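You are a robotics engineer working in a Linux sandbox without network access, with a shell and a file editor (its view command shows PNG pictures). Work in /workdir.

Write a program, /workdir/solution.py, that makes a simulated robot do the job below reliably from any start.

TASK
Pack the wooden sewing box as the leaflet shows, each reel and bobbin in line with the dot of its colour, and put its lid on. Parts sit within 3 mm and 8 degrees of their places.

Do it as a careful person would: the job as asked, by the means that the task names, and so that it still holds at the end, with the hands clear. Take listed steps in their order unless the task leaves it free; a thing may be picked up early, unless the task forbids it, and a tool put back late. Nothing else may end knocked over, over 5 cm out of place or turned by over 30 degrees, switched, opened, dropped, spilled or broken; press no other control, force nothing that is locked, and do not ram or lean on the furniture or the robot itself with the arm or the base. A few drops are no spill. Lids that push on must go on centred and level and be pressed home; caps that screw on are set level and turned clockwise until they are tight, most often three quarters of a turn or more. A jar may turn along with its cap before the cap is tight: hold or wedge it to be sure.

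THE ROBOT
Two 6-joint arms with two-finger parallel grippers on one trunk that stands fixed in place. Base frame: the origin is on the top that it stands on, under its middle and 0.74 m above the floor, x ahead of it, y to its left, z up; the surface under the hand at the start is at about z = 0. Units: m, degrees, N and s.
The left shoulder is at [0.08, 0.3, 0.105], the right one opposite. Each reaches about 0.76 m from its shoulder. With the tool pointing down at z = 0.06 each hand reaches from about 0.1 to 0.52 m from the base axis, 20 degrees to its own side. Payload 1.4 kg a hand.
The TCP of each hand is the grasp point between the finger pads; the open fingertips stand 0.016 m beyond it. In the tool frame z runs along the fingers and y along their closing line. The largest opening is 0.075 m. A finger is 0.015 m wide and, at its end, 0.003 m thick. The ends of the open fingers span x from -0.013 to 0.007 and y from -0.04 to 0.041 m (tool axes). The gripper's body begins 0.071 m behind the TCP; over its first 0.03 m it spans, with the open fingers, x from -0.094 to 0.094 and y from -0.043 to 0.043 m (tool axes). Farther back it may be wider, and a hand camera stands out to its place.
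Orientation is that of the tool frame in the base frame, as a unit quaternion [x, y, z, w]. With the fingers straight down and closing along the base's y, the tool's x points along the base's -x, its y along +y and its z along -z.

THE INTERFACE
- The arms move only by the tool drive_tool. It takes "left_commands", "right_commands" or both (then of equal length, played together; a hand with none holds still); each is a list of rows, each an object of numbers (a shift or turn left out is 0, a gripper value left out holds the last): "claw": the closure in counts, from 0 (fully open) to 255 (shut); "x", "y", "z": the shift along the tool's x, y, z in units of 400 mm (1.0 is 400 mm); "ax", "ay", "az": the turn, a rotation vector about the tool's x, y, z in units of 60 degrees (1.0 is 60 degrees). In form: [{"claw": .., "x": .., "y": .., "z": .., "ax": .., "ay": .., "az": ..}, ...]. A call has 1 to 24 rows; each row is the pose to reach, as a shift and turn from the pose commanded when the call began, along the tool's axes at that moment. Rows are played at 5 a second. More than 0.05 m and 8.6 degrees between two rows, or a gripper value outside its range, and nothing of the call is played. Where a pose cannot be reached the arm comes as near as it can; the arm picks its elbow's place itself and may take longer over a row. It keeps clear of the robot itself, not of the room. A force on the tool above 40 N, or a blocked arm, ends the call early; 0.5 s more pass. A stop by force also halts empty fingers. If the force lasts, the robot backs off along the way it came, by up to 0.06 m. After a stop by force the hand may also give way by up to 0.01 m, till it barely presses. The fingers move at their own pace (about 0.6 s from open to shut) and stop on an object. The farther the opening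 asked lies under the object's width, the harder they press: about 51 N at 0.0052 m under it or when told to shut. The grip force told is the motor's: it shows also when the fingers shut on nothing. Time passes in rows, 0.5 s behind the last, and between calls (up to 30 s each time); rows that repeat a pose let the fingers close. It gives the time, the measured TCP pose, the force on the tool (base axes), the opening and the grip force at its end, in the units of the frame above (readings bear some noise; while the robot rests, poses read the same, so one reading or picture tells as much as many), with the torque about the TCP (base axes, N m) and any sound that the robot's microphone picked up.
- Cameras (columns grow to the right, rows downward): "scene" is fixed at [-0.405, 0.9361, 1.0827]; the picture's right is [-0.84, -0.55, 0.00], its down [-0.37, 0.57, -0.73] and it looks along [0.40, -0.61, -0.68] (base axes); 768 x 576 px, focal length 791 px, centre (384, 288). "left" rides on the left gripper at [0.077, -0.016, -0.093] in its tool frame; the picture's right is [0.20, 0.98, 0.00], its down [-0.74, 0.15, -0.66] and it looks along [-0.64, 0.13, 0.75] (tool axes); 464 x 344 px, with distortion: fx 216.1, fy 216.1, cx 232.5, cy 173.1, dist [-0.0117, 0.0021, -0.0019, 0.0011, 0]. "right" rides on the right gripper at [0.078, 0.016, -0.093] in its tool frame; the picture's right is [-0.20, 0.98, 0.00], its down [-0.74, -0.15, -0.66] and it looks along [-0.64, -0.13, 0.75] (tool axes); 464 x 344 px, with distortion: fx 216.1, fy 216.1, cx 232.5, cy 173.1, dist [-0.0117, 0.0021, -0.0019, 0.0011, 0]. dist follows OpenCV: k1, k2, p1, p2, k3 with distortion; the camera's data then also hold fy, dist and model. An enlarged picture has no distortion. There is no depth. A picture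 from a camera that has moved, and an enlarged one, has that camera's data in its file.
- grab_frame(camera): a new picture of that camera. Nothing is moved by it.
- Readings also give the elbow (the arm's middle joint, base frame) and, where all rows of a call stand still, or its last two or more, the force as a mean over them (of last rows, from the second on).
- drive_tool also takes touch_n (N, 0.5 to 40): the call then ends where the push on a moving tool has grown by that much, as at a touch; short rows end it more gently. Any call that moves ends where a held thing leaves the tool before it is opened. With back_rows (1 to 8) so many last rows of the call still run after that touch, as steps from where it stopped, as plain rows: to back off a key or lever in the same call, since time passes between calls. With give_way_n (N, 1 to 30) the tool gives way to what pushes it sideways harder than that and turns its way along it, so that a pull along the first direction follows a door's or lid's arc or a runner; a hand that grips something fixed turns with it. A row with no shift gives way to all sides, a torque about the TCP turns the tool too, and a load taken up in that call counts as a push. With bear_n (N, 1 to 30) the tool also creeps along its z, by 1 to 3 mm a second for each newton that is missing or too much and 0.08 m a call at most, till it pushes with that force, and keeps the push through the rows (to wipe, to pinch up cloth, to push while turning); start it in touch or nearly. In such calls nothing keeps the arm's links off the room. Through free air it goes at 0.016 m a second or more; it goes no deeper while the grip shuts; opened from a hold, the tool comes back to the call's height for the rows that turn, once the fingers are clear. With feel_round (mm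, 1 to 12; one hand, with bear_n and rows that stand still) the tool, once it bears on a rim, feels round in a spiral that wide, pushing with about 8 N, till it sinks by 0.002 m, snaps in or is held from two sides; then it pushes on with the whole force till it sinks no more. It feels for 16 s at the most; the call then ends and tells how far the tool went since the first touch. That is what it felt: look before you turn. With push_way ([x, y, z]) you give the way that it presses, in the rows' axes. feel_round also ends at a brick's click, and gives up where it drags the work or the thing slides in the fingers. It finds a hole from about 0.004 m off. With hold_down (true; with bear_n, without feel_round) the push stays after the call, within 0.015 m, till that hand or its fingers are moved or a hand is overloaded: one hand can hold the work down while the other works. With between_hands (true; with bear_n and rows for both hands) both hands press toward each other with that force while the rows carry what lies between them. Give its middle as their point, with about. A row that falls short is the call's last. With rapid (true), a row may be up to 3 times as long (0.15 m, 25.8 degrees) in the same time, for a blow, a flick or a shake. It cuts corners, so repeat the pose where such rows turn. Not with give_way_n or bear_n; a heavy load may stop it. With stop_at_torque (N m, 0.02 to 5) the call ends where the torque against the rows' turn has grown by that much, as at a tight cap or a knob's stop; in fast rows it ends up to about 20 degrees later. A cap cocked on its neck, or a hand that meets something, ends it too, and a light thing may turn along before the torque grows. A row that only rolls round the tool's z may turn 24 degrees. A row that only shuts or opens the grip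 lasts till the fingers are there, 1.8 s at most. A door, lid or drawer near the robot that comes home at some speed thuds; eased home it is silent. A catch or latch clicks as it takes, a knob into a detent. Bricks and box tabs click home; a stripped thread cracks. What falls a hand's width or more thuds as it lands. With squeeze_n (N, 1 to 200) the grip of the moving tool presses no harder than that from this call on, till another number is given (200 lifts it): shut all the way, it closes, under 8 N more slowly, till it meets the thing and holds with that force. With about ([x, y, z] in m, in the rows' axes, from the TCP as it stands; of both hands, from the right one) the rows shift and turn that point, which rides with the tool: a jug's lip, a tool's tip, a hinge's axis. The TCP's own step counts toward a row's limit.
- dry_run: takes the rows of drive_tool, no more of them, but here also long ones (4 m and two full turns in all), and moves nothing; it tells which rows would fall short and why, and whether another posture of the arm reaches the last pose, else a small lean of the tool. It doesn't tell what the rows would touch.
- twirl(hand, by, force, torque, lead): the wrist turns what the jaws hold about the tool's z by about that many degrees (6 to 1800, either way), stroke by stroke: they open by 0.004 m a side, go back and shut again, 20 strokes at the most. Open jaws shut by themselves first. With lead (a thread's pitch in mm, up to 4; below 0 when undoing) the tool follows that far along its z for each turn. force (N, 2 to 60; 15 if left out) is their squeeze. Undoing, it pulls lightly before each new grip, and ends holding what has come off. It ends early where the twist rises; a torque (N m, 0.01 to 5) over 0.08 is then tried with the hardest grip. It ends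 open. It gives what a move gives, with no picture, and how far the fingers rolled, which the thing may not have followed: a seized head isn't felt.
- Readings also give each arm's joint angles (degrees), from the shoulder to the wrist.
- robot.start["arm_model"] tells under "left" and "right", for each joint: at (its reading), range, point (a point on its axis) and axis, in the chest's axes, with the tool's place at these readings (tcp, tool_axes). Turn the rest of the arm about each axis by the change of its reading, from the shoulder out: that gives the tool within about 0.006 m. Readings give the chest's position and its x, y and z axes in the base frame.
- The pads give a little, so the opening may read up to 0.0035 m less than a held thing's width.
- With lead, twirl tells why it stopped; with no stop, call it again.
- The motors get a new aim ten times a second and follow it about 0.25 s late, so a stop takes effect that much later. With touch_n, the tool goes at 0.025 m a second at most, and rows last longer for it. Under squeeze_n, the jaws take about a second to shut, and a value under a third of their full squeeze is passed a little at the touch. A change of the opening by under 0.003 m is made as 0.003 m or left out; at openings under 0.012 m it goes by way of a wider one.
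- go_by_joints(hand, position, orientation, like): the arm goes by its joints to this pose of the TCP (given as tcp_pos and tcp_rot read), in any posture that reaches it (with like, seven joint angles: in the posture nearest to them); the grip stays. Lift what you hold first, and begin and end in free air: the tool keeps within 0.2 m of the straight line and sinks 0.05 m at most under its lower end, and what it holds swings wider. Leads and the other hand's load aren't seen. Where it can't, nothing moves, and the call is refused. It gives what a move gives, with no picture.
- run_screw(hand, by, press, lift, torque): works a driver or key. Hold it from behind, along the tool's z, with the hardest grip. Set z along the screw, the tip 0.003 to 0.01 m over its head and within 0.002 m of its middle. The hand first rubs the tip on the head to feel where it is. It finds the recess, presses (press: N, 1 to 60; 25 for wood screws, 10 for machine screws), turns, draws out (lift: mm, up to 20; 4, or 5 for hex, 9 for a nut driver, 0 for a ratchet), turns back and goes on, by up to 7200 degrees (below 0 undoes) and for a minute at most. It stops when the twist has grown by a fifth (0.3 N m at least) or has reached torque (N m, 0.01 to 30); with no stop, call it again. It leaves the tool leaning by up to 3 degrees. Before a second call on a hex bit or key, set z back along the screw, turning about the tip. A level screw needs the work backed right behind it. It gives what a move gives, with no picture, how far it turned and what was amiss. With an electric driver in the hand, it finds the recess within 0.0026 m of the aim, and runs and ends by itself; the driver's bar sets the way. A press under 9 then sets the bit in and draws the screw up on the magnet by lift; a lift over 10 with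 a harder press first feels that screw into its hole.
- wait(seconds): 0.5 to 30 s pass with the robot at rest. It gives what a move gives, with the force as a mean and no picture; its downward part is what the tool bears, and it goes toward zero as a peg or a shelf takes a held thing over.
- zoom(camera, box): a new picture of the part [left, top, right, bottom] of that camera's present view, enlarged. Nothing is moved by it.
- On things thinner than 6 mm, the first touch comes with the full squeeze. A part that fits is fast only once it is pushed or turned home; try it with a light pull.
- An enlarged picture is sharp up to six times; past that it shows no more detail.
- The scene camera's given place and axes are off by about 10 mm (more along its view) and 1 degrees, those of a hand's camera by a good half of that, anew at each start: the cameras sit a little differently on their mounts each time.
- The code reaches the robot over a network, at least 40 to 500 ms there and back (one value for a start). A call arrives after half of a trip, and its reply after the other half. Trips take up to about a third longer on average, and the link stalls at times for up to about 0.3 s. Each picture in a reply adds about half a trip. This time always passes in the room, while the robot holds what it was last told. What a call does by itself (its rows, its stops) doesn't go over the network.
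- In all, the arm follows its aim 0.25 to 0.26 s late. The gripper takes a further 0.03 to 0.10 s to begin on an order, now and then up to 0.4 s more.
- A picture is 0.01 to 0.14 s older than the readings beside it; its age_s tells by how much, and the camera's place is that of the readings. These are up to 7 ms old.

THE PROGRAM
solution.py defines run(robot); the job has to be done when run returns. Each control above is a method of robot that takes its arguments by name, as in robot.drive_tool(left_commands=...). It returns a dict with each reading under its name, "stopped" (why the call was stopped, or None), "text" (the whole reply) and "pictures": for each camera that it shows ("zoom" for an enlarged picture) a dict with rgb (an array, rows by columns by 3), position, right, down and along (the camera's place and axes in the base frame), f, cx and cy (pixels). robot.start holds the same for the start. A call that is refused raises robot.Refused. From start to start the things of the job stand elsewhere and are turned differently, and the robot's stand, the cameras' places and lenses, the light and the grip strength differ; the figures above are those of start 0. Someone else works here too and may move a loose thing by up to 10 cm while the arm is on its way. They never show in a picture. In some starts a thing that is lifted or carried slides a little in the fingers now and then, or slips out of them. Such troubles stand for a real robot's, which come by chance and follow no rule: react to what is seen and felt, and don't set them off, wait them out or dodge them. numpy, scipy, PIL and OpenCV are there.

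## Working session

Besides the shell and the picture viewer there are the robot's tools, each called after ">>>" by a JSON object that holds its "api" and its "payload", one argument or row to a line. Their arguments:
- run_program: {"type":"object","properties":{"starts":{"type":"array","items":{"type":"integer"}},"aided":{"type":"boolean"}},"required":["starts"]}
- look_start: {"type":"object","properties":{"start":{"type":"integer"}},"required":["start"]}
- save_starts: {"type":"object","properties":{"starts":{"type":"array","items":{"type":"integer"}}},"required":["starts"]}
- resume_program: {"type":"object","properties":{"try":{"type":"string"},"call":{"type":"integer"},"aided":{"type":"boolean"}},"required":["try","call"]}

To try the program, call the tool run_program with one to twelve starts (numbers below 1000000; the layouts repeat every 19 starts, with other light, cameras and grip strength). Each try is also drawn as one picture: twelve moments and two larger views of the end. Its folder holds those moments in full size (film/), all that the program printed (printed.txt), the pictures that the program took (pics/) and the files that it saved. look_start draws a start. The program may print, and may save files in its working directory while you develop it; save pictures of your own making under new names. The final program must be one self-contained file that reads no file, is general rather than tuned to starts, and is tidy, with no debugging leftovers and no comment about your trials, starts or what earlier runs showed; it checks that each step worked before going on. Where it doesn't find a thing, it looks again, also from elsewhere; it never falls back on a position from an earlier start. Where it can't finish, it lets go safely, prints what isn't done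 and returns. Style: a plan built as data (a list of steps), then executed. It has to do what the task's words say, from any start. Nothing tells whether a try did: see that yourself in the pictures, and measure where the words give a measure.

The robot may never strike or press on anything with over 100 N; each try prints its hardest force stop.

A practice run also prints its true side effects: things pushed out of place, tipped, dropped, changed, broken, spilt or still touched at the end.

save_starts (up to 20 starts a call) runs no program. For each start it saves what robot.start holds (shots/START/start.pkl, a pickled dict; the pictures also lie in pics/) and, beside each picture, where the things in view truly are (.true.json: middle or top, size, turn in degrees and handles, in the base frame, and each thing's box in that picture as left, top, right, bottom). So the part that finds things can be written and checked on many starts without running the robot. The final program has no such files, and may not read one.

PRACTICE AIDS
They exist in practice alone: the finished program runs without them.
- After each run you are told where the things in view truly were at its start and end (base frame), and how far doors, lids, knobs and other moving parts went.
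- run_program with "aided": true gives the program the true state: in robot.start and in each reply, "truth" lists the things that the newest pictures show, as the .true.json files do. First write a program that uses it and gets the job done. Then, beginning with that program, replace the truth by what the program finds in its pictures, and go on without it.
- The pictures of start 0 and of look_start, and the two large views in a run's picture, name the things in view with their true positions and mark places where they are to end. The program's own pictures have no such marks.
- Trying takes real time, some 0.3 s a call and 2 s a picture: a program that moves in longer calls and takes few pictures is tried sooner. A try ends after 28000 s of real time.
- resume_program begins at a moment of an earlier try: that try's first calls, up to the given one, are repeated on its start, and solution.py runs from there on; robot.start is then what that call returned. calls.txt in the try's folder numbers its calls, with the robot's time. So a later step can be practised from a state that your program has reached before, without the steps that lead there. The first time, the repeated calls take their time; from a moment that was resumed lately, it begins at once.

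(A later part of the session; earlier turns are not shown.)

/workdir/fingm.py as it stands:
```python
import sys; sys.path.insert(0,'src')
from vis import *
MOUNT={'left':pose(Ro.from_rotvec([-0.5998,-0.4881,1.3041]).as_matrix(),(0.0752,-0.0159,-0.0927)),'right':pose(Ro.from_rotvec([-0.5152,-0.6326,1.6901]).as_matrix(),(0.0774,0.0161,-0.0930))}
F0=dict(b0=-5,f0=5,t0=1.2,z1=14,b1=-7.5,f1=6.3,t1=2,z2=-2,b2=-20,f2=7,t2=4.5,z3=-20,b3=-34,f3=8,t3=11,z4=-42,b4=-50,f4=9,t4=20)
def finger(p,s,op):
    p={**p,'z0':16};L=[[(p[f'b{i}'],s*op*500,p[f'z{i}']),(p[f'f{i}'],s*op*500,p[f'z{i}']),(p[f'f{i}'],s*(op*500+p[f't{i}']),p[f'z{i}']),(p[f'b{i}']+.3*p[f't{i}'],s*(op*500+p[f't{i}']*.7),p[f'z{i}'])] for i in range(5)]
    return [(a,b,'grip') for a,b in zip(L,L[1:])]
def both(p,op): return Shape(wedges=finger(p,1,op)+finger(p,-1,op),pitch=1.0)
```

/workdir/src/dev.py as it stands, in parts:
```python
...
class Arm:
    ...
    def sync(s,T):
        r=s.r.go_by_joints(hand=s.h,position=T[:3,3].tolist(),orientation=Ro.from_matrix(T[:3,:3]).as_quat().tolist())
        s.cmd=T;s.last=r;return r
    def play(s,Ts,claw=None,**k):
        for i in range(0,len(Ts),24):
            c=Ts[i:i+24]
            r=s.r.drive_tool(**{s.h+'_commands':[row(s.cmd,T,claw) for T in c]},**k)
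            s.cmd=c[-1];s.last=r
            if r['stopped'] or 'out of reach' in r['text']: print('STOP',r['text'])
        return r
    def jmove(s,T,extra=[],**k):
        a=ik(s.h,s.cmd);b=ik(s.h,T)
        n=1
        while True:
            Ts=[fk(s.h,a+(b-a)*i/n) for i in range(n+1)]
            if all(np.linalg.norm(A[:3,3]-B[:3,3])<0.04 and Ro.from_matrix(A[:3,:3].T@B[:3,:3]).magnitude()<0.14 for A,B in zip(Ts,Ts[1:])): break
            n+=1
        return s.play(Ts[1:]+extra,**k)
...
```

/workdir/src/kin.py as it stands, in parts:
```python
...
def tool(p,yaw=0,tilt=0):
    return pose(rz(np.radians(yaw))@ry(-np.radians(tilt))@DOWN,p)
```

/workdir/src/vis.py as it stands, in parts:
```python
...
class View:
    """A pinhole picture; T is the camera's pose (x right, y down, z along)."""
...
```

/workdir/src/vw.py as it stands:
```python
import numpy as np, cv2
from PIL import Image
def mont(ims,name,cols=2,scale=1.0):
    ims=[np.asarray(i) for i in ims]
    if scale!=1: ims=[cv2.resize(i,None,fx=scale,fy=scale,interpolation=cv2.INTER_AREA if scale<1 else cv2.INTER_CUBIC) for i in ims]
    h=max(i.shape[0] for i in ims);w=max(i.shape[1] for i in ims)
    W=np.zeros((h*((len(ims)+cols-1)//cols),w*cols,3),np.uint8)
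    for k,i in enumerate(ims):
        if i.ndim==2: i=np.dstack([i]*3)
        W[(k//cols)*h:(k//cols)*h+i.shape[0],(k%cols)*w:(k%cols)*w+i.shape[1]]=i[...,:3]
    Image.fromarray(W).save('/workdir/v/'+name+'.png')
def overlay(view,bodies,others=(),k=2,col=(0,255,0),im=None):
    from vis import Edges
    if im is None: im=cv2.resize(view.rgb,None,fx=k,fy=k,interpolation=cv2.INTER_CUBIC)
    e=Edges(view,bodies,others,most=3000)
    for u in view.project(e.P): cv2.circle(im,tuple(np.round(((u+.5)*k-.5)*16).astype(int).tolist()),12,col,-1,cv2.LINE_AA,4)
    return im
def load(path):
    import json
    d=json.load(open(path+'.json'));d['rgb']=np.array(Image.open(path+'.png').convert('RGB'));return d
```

View /workdir/v/a.png

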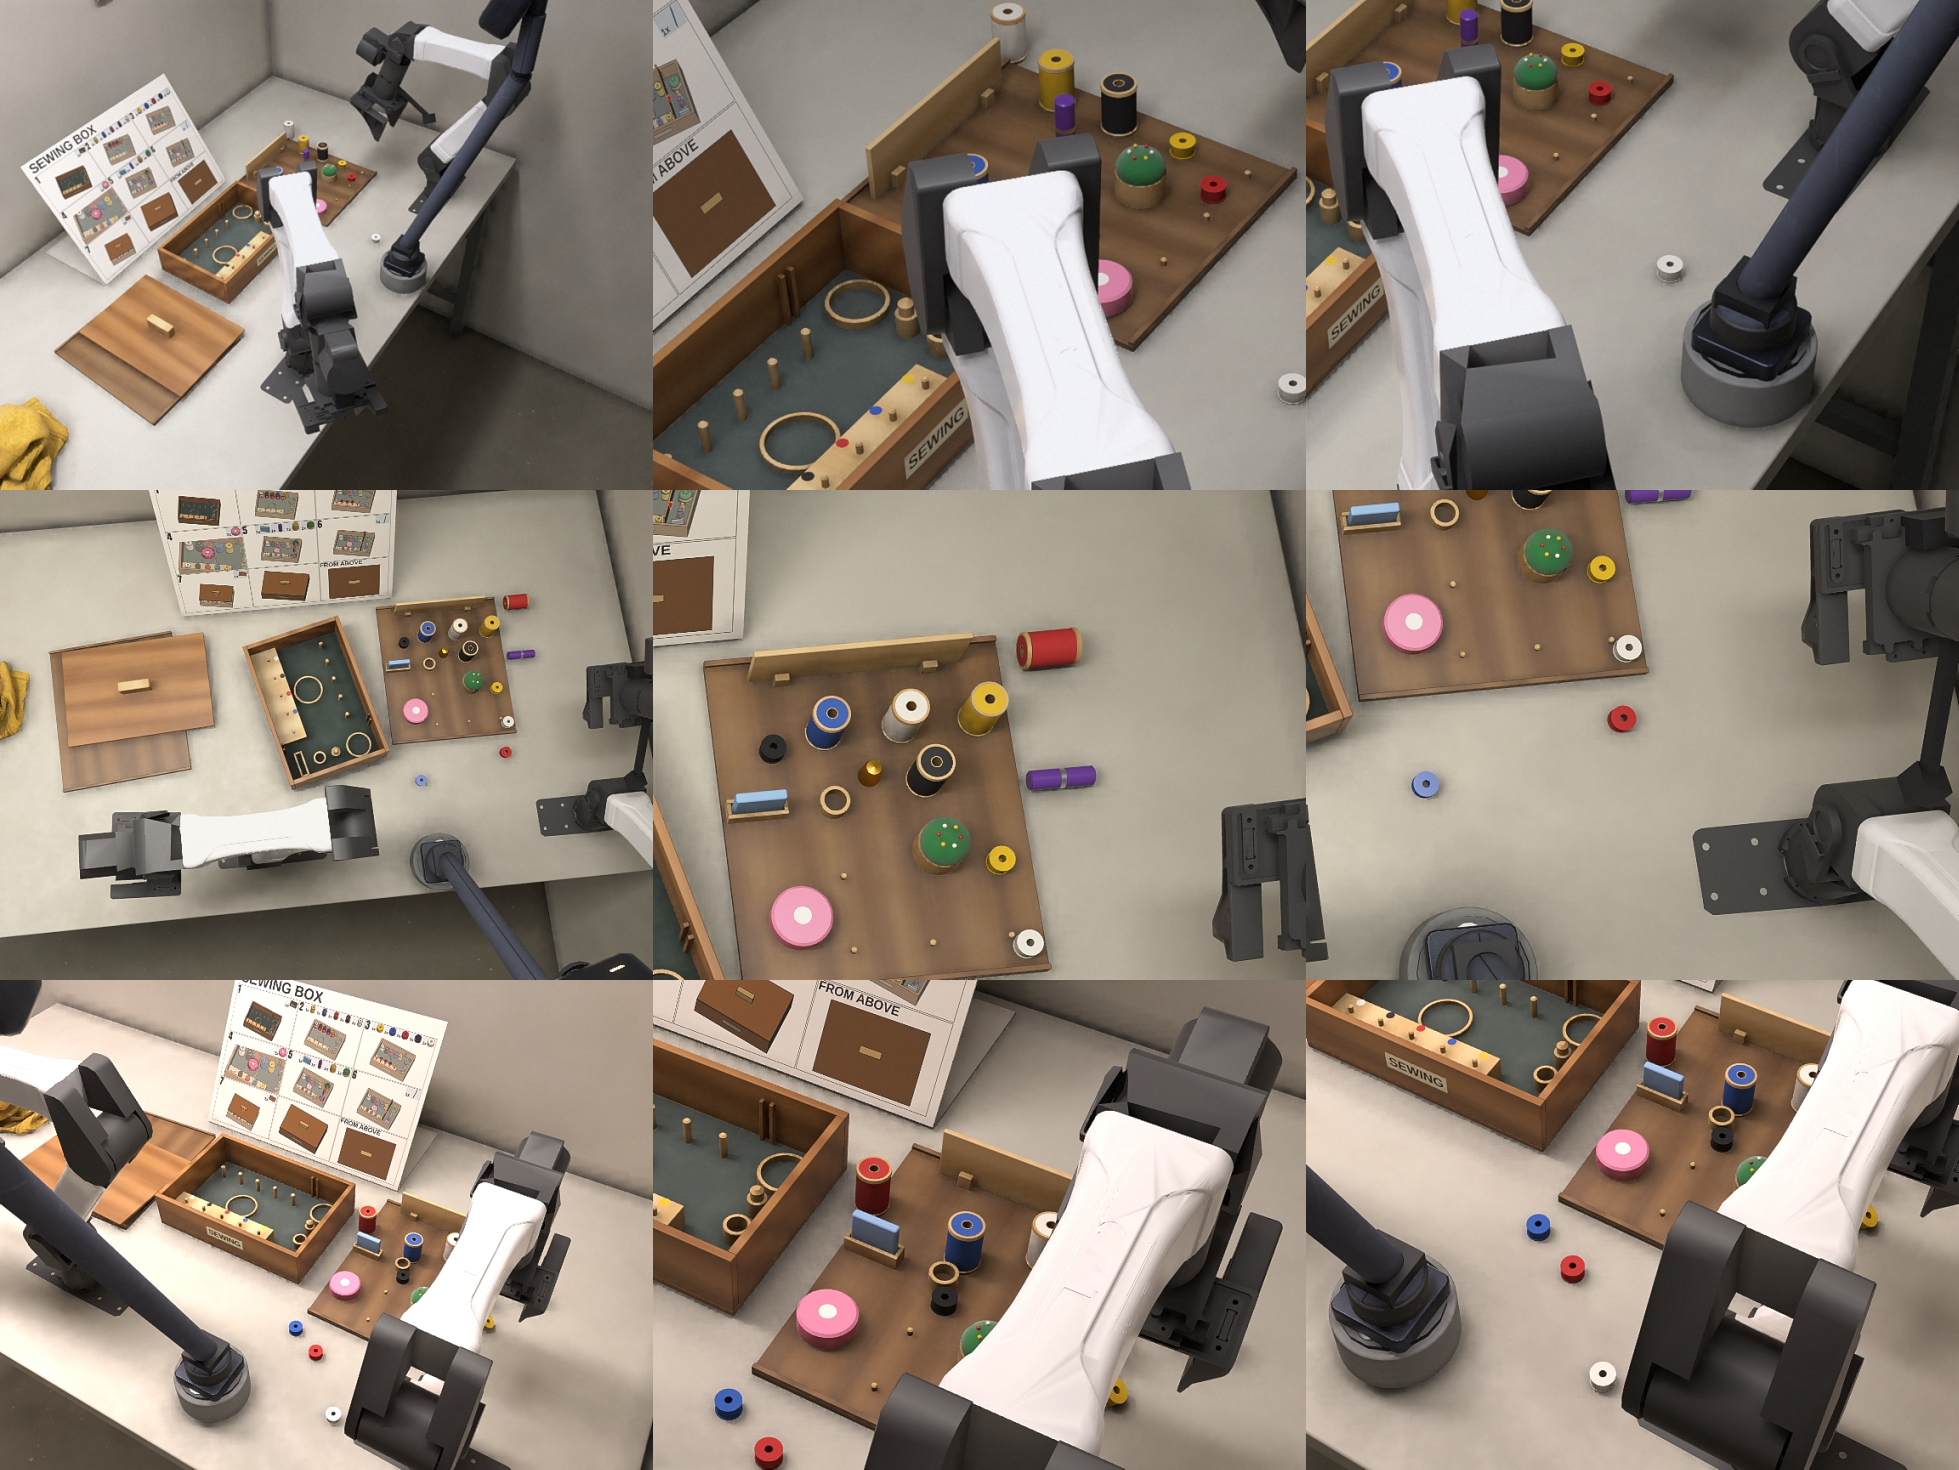

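View /workdir/v/b.png

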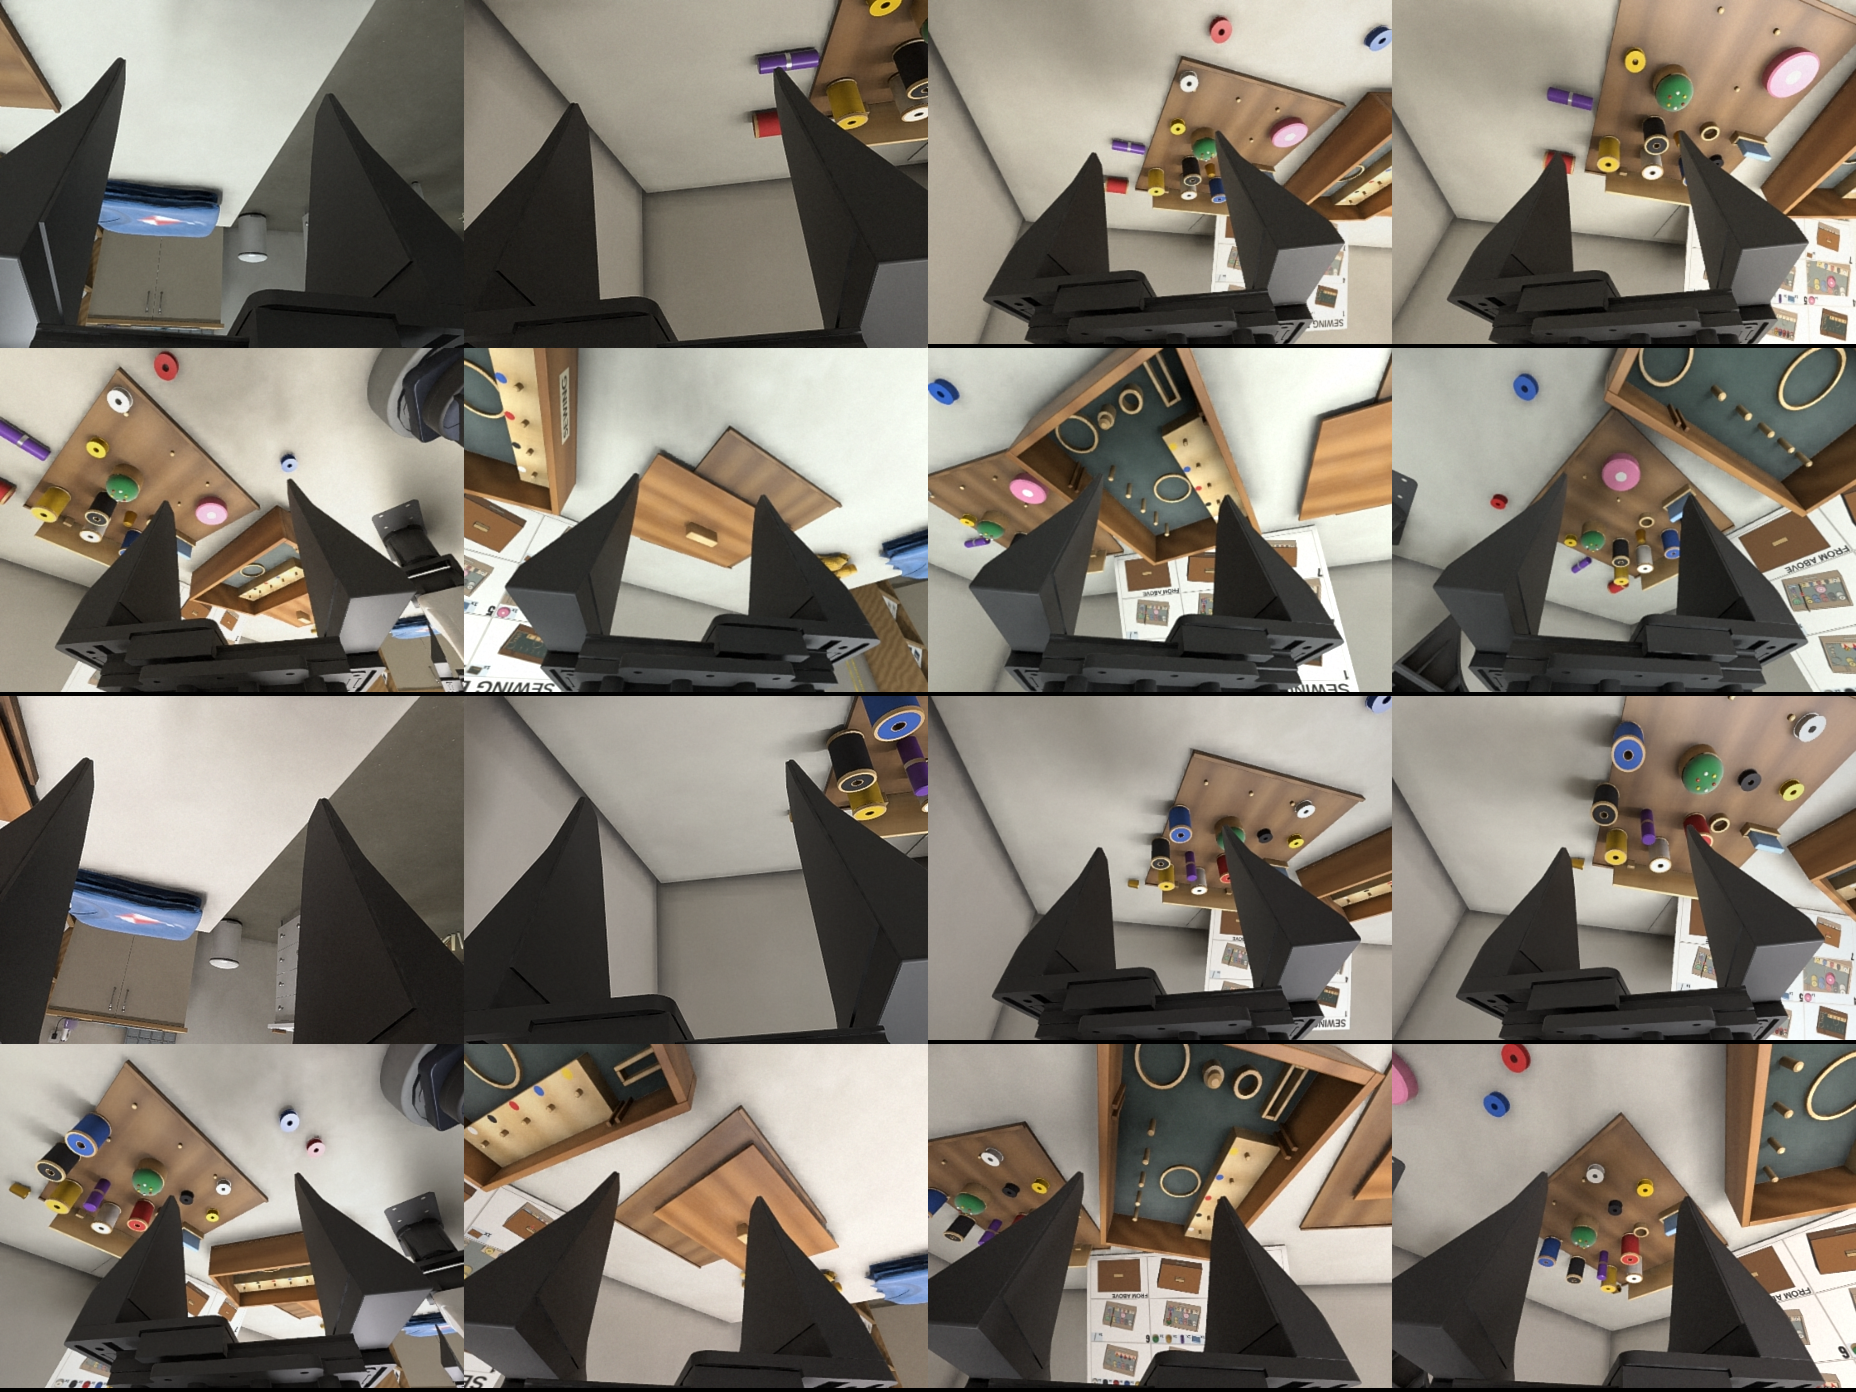

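```bash
cd /workdir && cp solution.py probe_survey.py && cat > solution.py <<'E'
import sys,os; sys.path.insert(0,'/workdir/src');sys.path.insert(0,'/workdir')
from probe_survey import *
from fingm import MOUNT
def run(robot):
    L=Arm(robot,'left'); R=Arm(robot,'right'); out={}
    sv=View(robot.start['pictures']['scene']);hv={h:View(robot.start['pictures'][h]) for h in SIDE}
    def Q(A,*q): A.jmove(fk(A.h,np.radians(q)),extra=[fk(A.h,np.radians(q))])
    L.sync(fk('left',np.radians([0,-5,105,55,0,0])));R.sync(fk('right',np.radians([0,-5,105,55,0,0])))
    Q(R,0,-35,125,70,0,0);Q(L,90,-35,125,70,0,0)
    things={}
    for k,b in dict(far=(.27,.55,-.36,.1),near=(.02,.32,-.36,.1),lid=(.14,.54,.25,.72)).items():
        for t in zoom(robot,'scene',sv,rect(*b))['truth']: things[t['name'],tuple(t['centre'])]=t
    things=list(things.values());out['things']=things
    out['scene']=[zoom(robot,'scene',sv,[t['centre']]) for t in things]
    out['hand']=[]
    for t in things:
        if any(w in t['name'] for w in('box','leaflet','board')): continue
        c=np.array(t['centre'])
        for yaw0,tilt in ((0,15),(70,5)):
            az=np.degrees(np.arctan2(c[1]+.3,c[0]-.06));T=tool((0,0,0),az+yaw0,tilt);T[:3,3]=c+(0,0,.08)+T[:3,0]*.02
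            if not ok(ik('right',T),2) or np.hypot(*c[:2])<.2: continue
            if yaw0 and not any(w in t['name'] for w in('thimble','cushion','tube','chalk','divider')): continue
            R.jmove(T,extra=[T]);v=hv['right'];v.T=R.T()@MOUNT['right']
            out['hand'].append((t,zoom(robot,'right',v,c+.038*np.vstack([np.eye(3),-np.eye(3)]))))
    Q(R,0,-35,125,70,0,0)
    lid=[t for t in things if 'lid' in t['name']][0];print(lid);c=np.array(lid['centre']);out['lid']=[]
    az=np.degrees(np.arctan2(c[1]-.3,c[0]-.06));yaw=(lid['yaw']-az+90)%180-90+az
    def shot(cam):
        r=robot.grab_frame(camera=cam);out['lid'].append(dict(pic=r['pictures'][cam],truth=r['truth']))
    L.jmove(tool((c[0],c[1],.12),yaw,5));shot('left');L.jmove(tool((c[0],c[1],.07),yaw,5));shot('left');L.jmove(tool((c[0],c[1],.045),yaw,5));shot('left')
    r=L.play([L.cmd]*3,claw=255);print(r['left_opening'],r['left_contact_force']);shot('left')
    L.jmove(tool((c[0],c[1],.16),yaw,5));print(L.err(),L.last['left_contact_force']);shot('left')
    L.jmove(tool((.3,.2,.22),yaw,35));shot('left');shot('scene')
    T=tool((.25,-.08,.13),60,60);R.jmove(T,extra=[T]);shot('right');out['lid'].append(zoom(robot,'right',v,[]) if 0 else dict(pic=robot.zoom(camera='right',box=[100,0,380,210])['pictures']['zoom']))
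    L.jmove(tool((.3,.25,.27),-60,55));shot('left');shot('right');shot('scene')
    pickle.dump(out,open('close.pkl','wb'))
E
```

```text
(no output)
```

>>> {"api": "run_program", "payload": {
  "starts": [1,4,14],
  "aided": true
}}

```text
start 1: the program crashed; ended at 74 s after 58 calls; force stops 0; side effects: none; picture: runs/007_start1/film.png
truly, at the start (base frame, m): wooden sewing box middle [0.314, 0.195, 0.034], turned -166.0 degrees; cotton reel middle [0.435, -0.096, 0.028], turned -90.0 degrees; plastic bobbin middle [0.246, -0.169, 0.012], turned 125.0 degrees; cotton reel middle [0.388, -0.109, 0.028], turned 11.0 degrees; plastic bobbin middle [0.424, 0.009, 0.012], turned 125.0 degrees; cotton reel middle [0.487, -0.224, 0.015], turned -180.0 degrees; plastic bobbin middle [0.189, -0.157, 0.006], turned 98.0 degrees; cotton reel middle [0.435, -0.034, 0.028], turned -90.0 degrees; plastic bobbin middle [0.151, 0.01, 0.006], turned -131.0 degrees; cotton reel middle [0.435, -0.158, 0.028], turned -90.0 degrees; plastic bobbin middle [0.315, -0.158, 0.012], turned -90.0 degrees; pink tape measure middle [0.283, 0.005, 0.015], turned -4.0 degrees; green pincushion middle [0.329, -0.111, 0.026], turned 77.0 degrees; brass thimble middle [0.396, -0.066, 0.017], turned 108.0 degrees; purple needle tube middle [0.379, -0.218, 0.008], turned -1.0 degrees; blue marking chalk middle [0.375, 0.028, 0.026], turned -90.0 degrees
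truly, at the end (base frame, m): wooden sewing box middle [0.314, 0.195, 0.034], turned -166.0 degrees; cotton reel middle [0.435, -0.096, 0.028], turned -90.0 degrees; plastic bobbin middle [0.246, -0.169, 0.012], turned 125.0 degrees; cotton reel middle [0.388, -0.109, 0.028], turned 11.0 degrees; plastic bobbin middle [0.424, 0.009, 0.012], turned 125.0 degrees; cotton reel middle [0.487, -0.224, 0.015], turned -180.0 degrees; plastic bobbin middle [0.189, -0.157, 0.006], turned 98.0 degrees; cotton reel middle [0.435, -0.034, 0.028], turned -90.0 degrees; plastic bobbin middle [0.151, 0.01, 0.006], turned -131.0 degrees; cotton reel middle [0.435, -0.158, 0.028], turned -90.0 degrees; plastic bobbin middle [0.315, -0.158, 0.012], turned -90.0 degrees; pink tape measure middle [0.283, 0.005, 0.015], turned -4.0 degrees; green pincushion middle [0.329, -0.111, 0.026], turned 77.0 degrees; brass thimble middle [0.396, -0.066, 0.017], turned 108.0 degrees; purple needle tube middle [0.379, -0.218, 0.008], turned -1.0 degrees; blue marking chalk middle [0.375, 0.028, 0.026], turned -90.0 degrees
Traceback (most recent call last):
  File "solution.py", line 26, in run
    lid=[t for t in things if 'lid' in t['name']][0];print(lid);c=np.array(lid['centre']);out['lid']=[]
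        ~~~~~~~~~~~~~~~~~~~~~~~~~~~~~~~~~~~~~~~~~^^^
IndexError: list index out of range

start 4: the program crashed; ended at 45 s after 54 calls; force stops 0; side effects: none; picture: runs/007_start4/film.png
truly, at the start (base frame, m): wooden sewing box middle [0.303, 0.236, 0.034], turned 157.0 degrees; cotton reel middle [0.435, -0.096, 0.028], turned -90.0 degrees; plastic bobbin middle [0.257, -0.014, 0.012], turned -123.0 degrees; cotton reel middle [0.374, -0.184, 0.028], turned -135.0 degrees; plastic bobbin middle [0.315, -0.034, 0.012], turned -90.0 degrees; cotton reel middle [0.385, -0.064, 0.028], turned 148.0 degrees; plastic bobbin middle [0.13, 0.016, 0.006], turned -82.0 degrees; cotton reel middle [0.309, -0.174, 0.028], turned 120.0 degrees; plastic bobbin middle [0.138, -0.035, 0.006], turned 156.0 degrees; cotton reel middle [0.435, -0.158, 0.028], turned -90.0 degrees; plastic bobbin middle [0.313, 0.02, 0.012], turned -22.0 degrees; pink tape measure middle [0.056, -0.091, 0.009], turned -8.0 degrees; green pincushion middle [0.315, -0.096, 0.026], turned -90.0 degrees; brass thimble middle [0.508, -0.209, 0.008], turned -1.0 degrees; purple needle tube middle [0.389, -0.129, 0.032], turned 165.0 degrees; blue marking chalk middle [0.375, 0.028, 0.026], turned -90.0 degrees
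truly, at the end (base frame, m): wooden sewing box middle [0.303, 0.236, 0.034], turned 157.0 degrees; cotton reel middle [0.435, -0.096, 0.028], turned -90.0 degrees; plastic bobbin middle [0.257, -0.014, 0.012], turned -123.0 degrees; cotton reel middle [0.374, -0.184, 0.028], turned -135.0 degrees; plastic bobbin middle [0.315, -0.034, 0.012], turned -90.0 degrees; cotton reel middle [0.385, -0.064, 0.028], turned 148.0 degrees; plastic bobbin middle [0.13, 0.016, 0.006], turned -82.0 degrees; cotton reel middle [0.309, -0.174, 0.028], turned 120.0 degrees; plastic bobbin middle [0.138, -0.035, 0.006], turned 156.0 degrees; cotton reel middle [0.435, -0.158, 0.028], turned -90.0 degrees; plastic bobbin middle [0.313, 0.02, 0.012], turned -22.0 degrees; pink tape measure middle [0.056, -0.091, 0.009], turned -8.0 degrees; green pincushion middle [0.315, -0.096, 0.026], turned -90.0 degrees; brass thimble middle [0.508, -0.209, 0.008], turned -1.0 degrees; purple needle tube middle [0.389, -0.129, 0.032], turned 165.0 degrees; blue marking chalk middle [0.375, 0.028, 0.026], turned -90.0 degrees
Traceback (most recent call last):
  File "solution.py", line 26, in run
    lid=[t for t in things if 'lid' in t['name']][0];print(lid);c=np.array(lid['centre']);out['lid']=[]
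        ~~~~~~~~~~~~~~~~~~~~~~~~~~~~~~~~~~~~~~~~~^^^
IndexError: list index out of range

start 14: the program crashed; ended at 46 s after 50 calls; force stops 0; side effects: none; picture: runs/007_start14/film.png
truly, at the start (base frame, m): wooden sewing box middle [0.319, 0.226, 0.034], turned 13.0 degrees; cotton reel middle [0.385, -0.092, 0.028], turned 167.0 degrees; plastic bobbin middle [0.21, -0.085, 0.006], turned 134.0 degrees; cotton reel middle [0.331, -0.042, 0.028], turned 140.0 degrees; plastic bobbin middle [0.32, -0.191, 0.01], turned -70.0 degrees; cotton reel middle [0.432, 0.091, 0.015], turned -7.0 degrees; plastic bobbin middle [0.148, 0.004, 0.006], turned 4.0 degrees; cotton reel middle [0.435, -0.034, 0.028], turned -90.0 degrees; plastic bobbin middle [0.178, 0.056, 0.006], turned -177.0 degrees; cotton reel middle [0.37, -0.175, 0.028], turned 146.0 degrees; plastic bobbin middle [0.478, 0.061, 0.01], turned -104.0 degrees; pink tape measure middle [0.29, 0.025, 0.015], turned -90.0 degrees; green pincushion middle [0.315, -0.096, 0.026], turned -90.0 degrees; brass thimble middle [0.393, -0.024, 0.017], turned 139.0 degrees; purple needle tube middle [0.519, -0.091, 0.026], turned -43.0 degrees; blue marking chalk middle [0.375, 0.028, 0.026], turned -90.0 degrees
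truly, at the end (base frame, m): wooden sewing box middle [0.319, 0.226, 0.034], turned 13.0 degrees; cotton reel middle [0.385, -0.092, 0.028], turned 167.0 degrees; plastic bobbin middle [0.21, -0.085, 0.006], turned 134.0 degrees; cotton reel middle [0.331, -0.042, 0.028], turned 140.0 degrees; plastic bobbin middle [0.32, -0.191, 0.01], turned -70.0 degrees; cotton reel middle [0.432, 0.091, 0.015], turned -7.0 degrees; plastic bobbin middle [0.148, 0.004, 0.006], turned 4.0 degrees; cotton reel middle [0.435, -0.034, 0.028], turned -90.0 degrees; plastic bobbin middle [0.178, 0.056, 0.006], turned -177.0 degrees; cotton reel middle [0.37, -0.175, 0.028], turned 146.0 degrees; plastic bobbin middle [0.478, 0.061, 0.01], turned -104.0 degrees; pink tape measure middle [0.29, 0.025, 0.015], turned -90.0 degrees; green pincushion middle [0.315, -0.096, 0.026], turned -90.0 degrees; brass thimble middle [0.393, -0.024, 0.017], turned 139.0 degrees; purple needle tube middle [0.519, -0.091, 0.026], turned -43.0 degrees; blue marking chalk middle [0.375, 0.028, 0.026], turned -90.0 degrees
Traceback (most recent call last):
  File "solution.py", line 26, in run
    lid=[t for t in things if 'lid' in t['name']][0];print(lid);c=np.array(lid['centre']);out['lid']=[]
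        ~~~~~~~~~~~~~~~~~~~~~~~~~~~~~~~~~~~~~~~~~^^^
IndexError: list index out of range
```

```bash
cd /workdir && ls runs/007_start4/pics | tr '\n' ' ' | head -c 900; cat > t.py <<'E'
import sys,glob; sys.path.insert(0,'src')
from vw import *
import pickle
for s in (1,4):
    o=pickle.load(open(f'runs/006_start{s}/survey.pkl','rb'))
    for k in ('left0','leftpark','lid'): print(k,[(t['name'],t['centre'],t['size'],t['yaw']) for t in o[k]['truth'] if 'lid' in t['name'] or len(o[k]['truth'])<6])
ims=[np.array(Image.open(f)) for s in (1,4) for f in sorted(glob.glob(f'runs/007_start{s}/pics/*.png'))]
h=[i for i in ims if i.shape[:2]==(348,464)];print(len(h))
mont(h[:30],'a',6,.7)
E
python t.py
```

```text
000_left.json 000_left.png 000_right.json 000_right.png 000_scene.json 000_scene.png 006_zoom.json 006_zoom.png 007_zoom.json 007_zoom.png 008_zoom.json 008_zoom.png 009_zoom.json 009_zoom.png 010_zoom.json 010_zoom.png 011_zoom.json 011_zoom.png 012_zoom.json 012_zoom.png 013_zoom.json 013_zoom.png 014_zoom.json 014_zoom.png 015_zoom.json 015_zoom.png 016_zoom.json 016_zoom.png 017_zoom.json 017_zoom.png 018_zoom.json 018_zoom.png 019_zoom.json 019_zoom.png 020_zoom.json 020_zoom.png 021_zoom.json 021_zoom.png 022_zoom.json 022_zoom.png 023_zoom.json 023_zoom.png 024_zoom.json 024_zoom.png 026_zoom.json 026_zoom.png 029_zoom.json 029_zoom.png 031_zoom.json 031_zoom.png 033_zoom.json 033_zoom.png 036_zoom.json 036_zoom.png 038_zoom.json 038_zoom.png 040_zoom.json 040_zoom.png 043_zoom.json 043_zoom.png 045_zoom.json 045_zoom.png 047_zoom.json 047_zoom.png 050_zoom.json 050_zoom.png 052_zleft0 []
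leftpark []
lid []
left0 []
leftpark []
lid []
32
```

View /workdir/v/a.png

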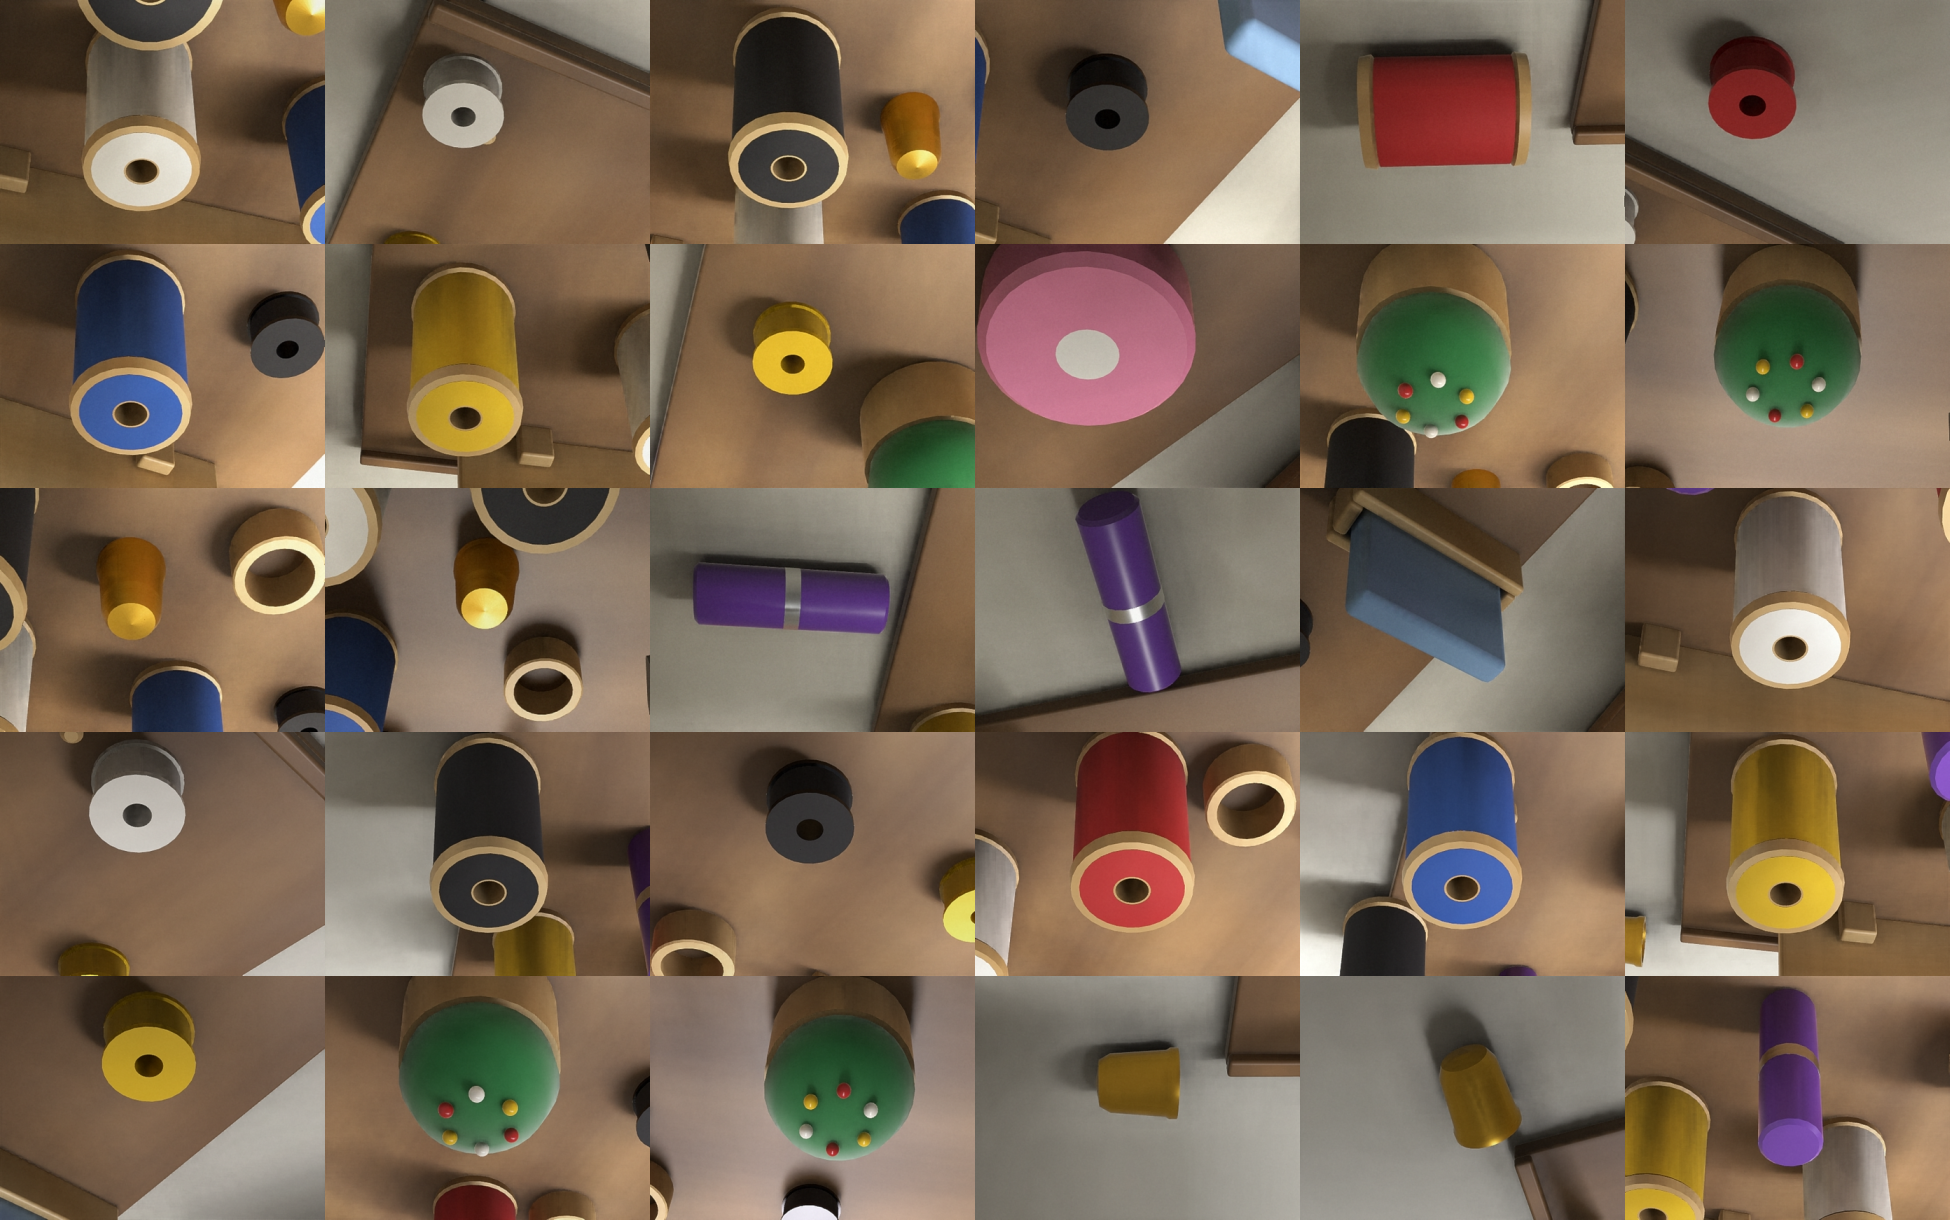

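```bash
cd /workdir && cat > t.py <<'E'
import sys,glob; sys.path.insert(0,'src')
from vw import *
import pickle
F=lambda s:sorted(glob.glob(f'runs/007_start{s}/pics/*zoom.png'))
ims=[np.array(Image.open(F(14)[k])) for k in (8,16,17)]+[np.array(Image.open(F(1)[k])) for k in (8,17,18)]
ims+=[pickle.load(open(f'runs/006_start{s}/survey.pkl','rb'))['lid']['pic']['rgb'] for s in (0,7,2)]
mont(ims,'a',3,.8)
E
python t.py
```

```text
(no output)
```

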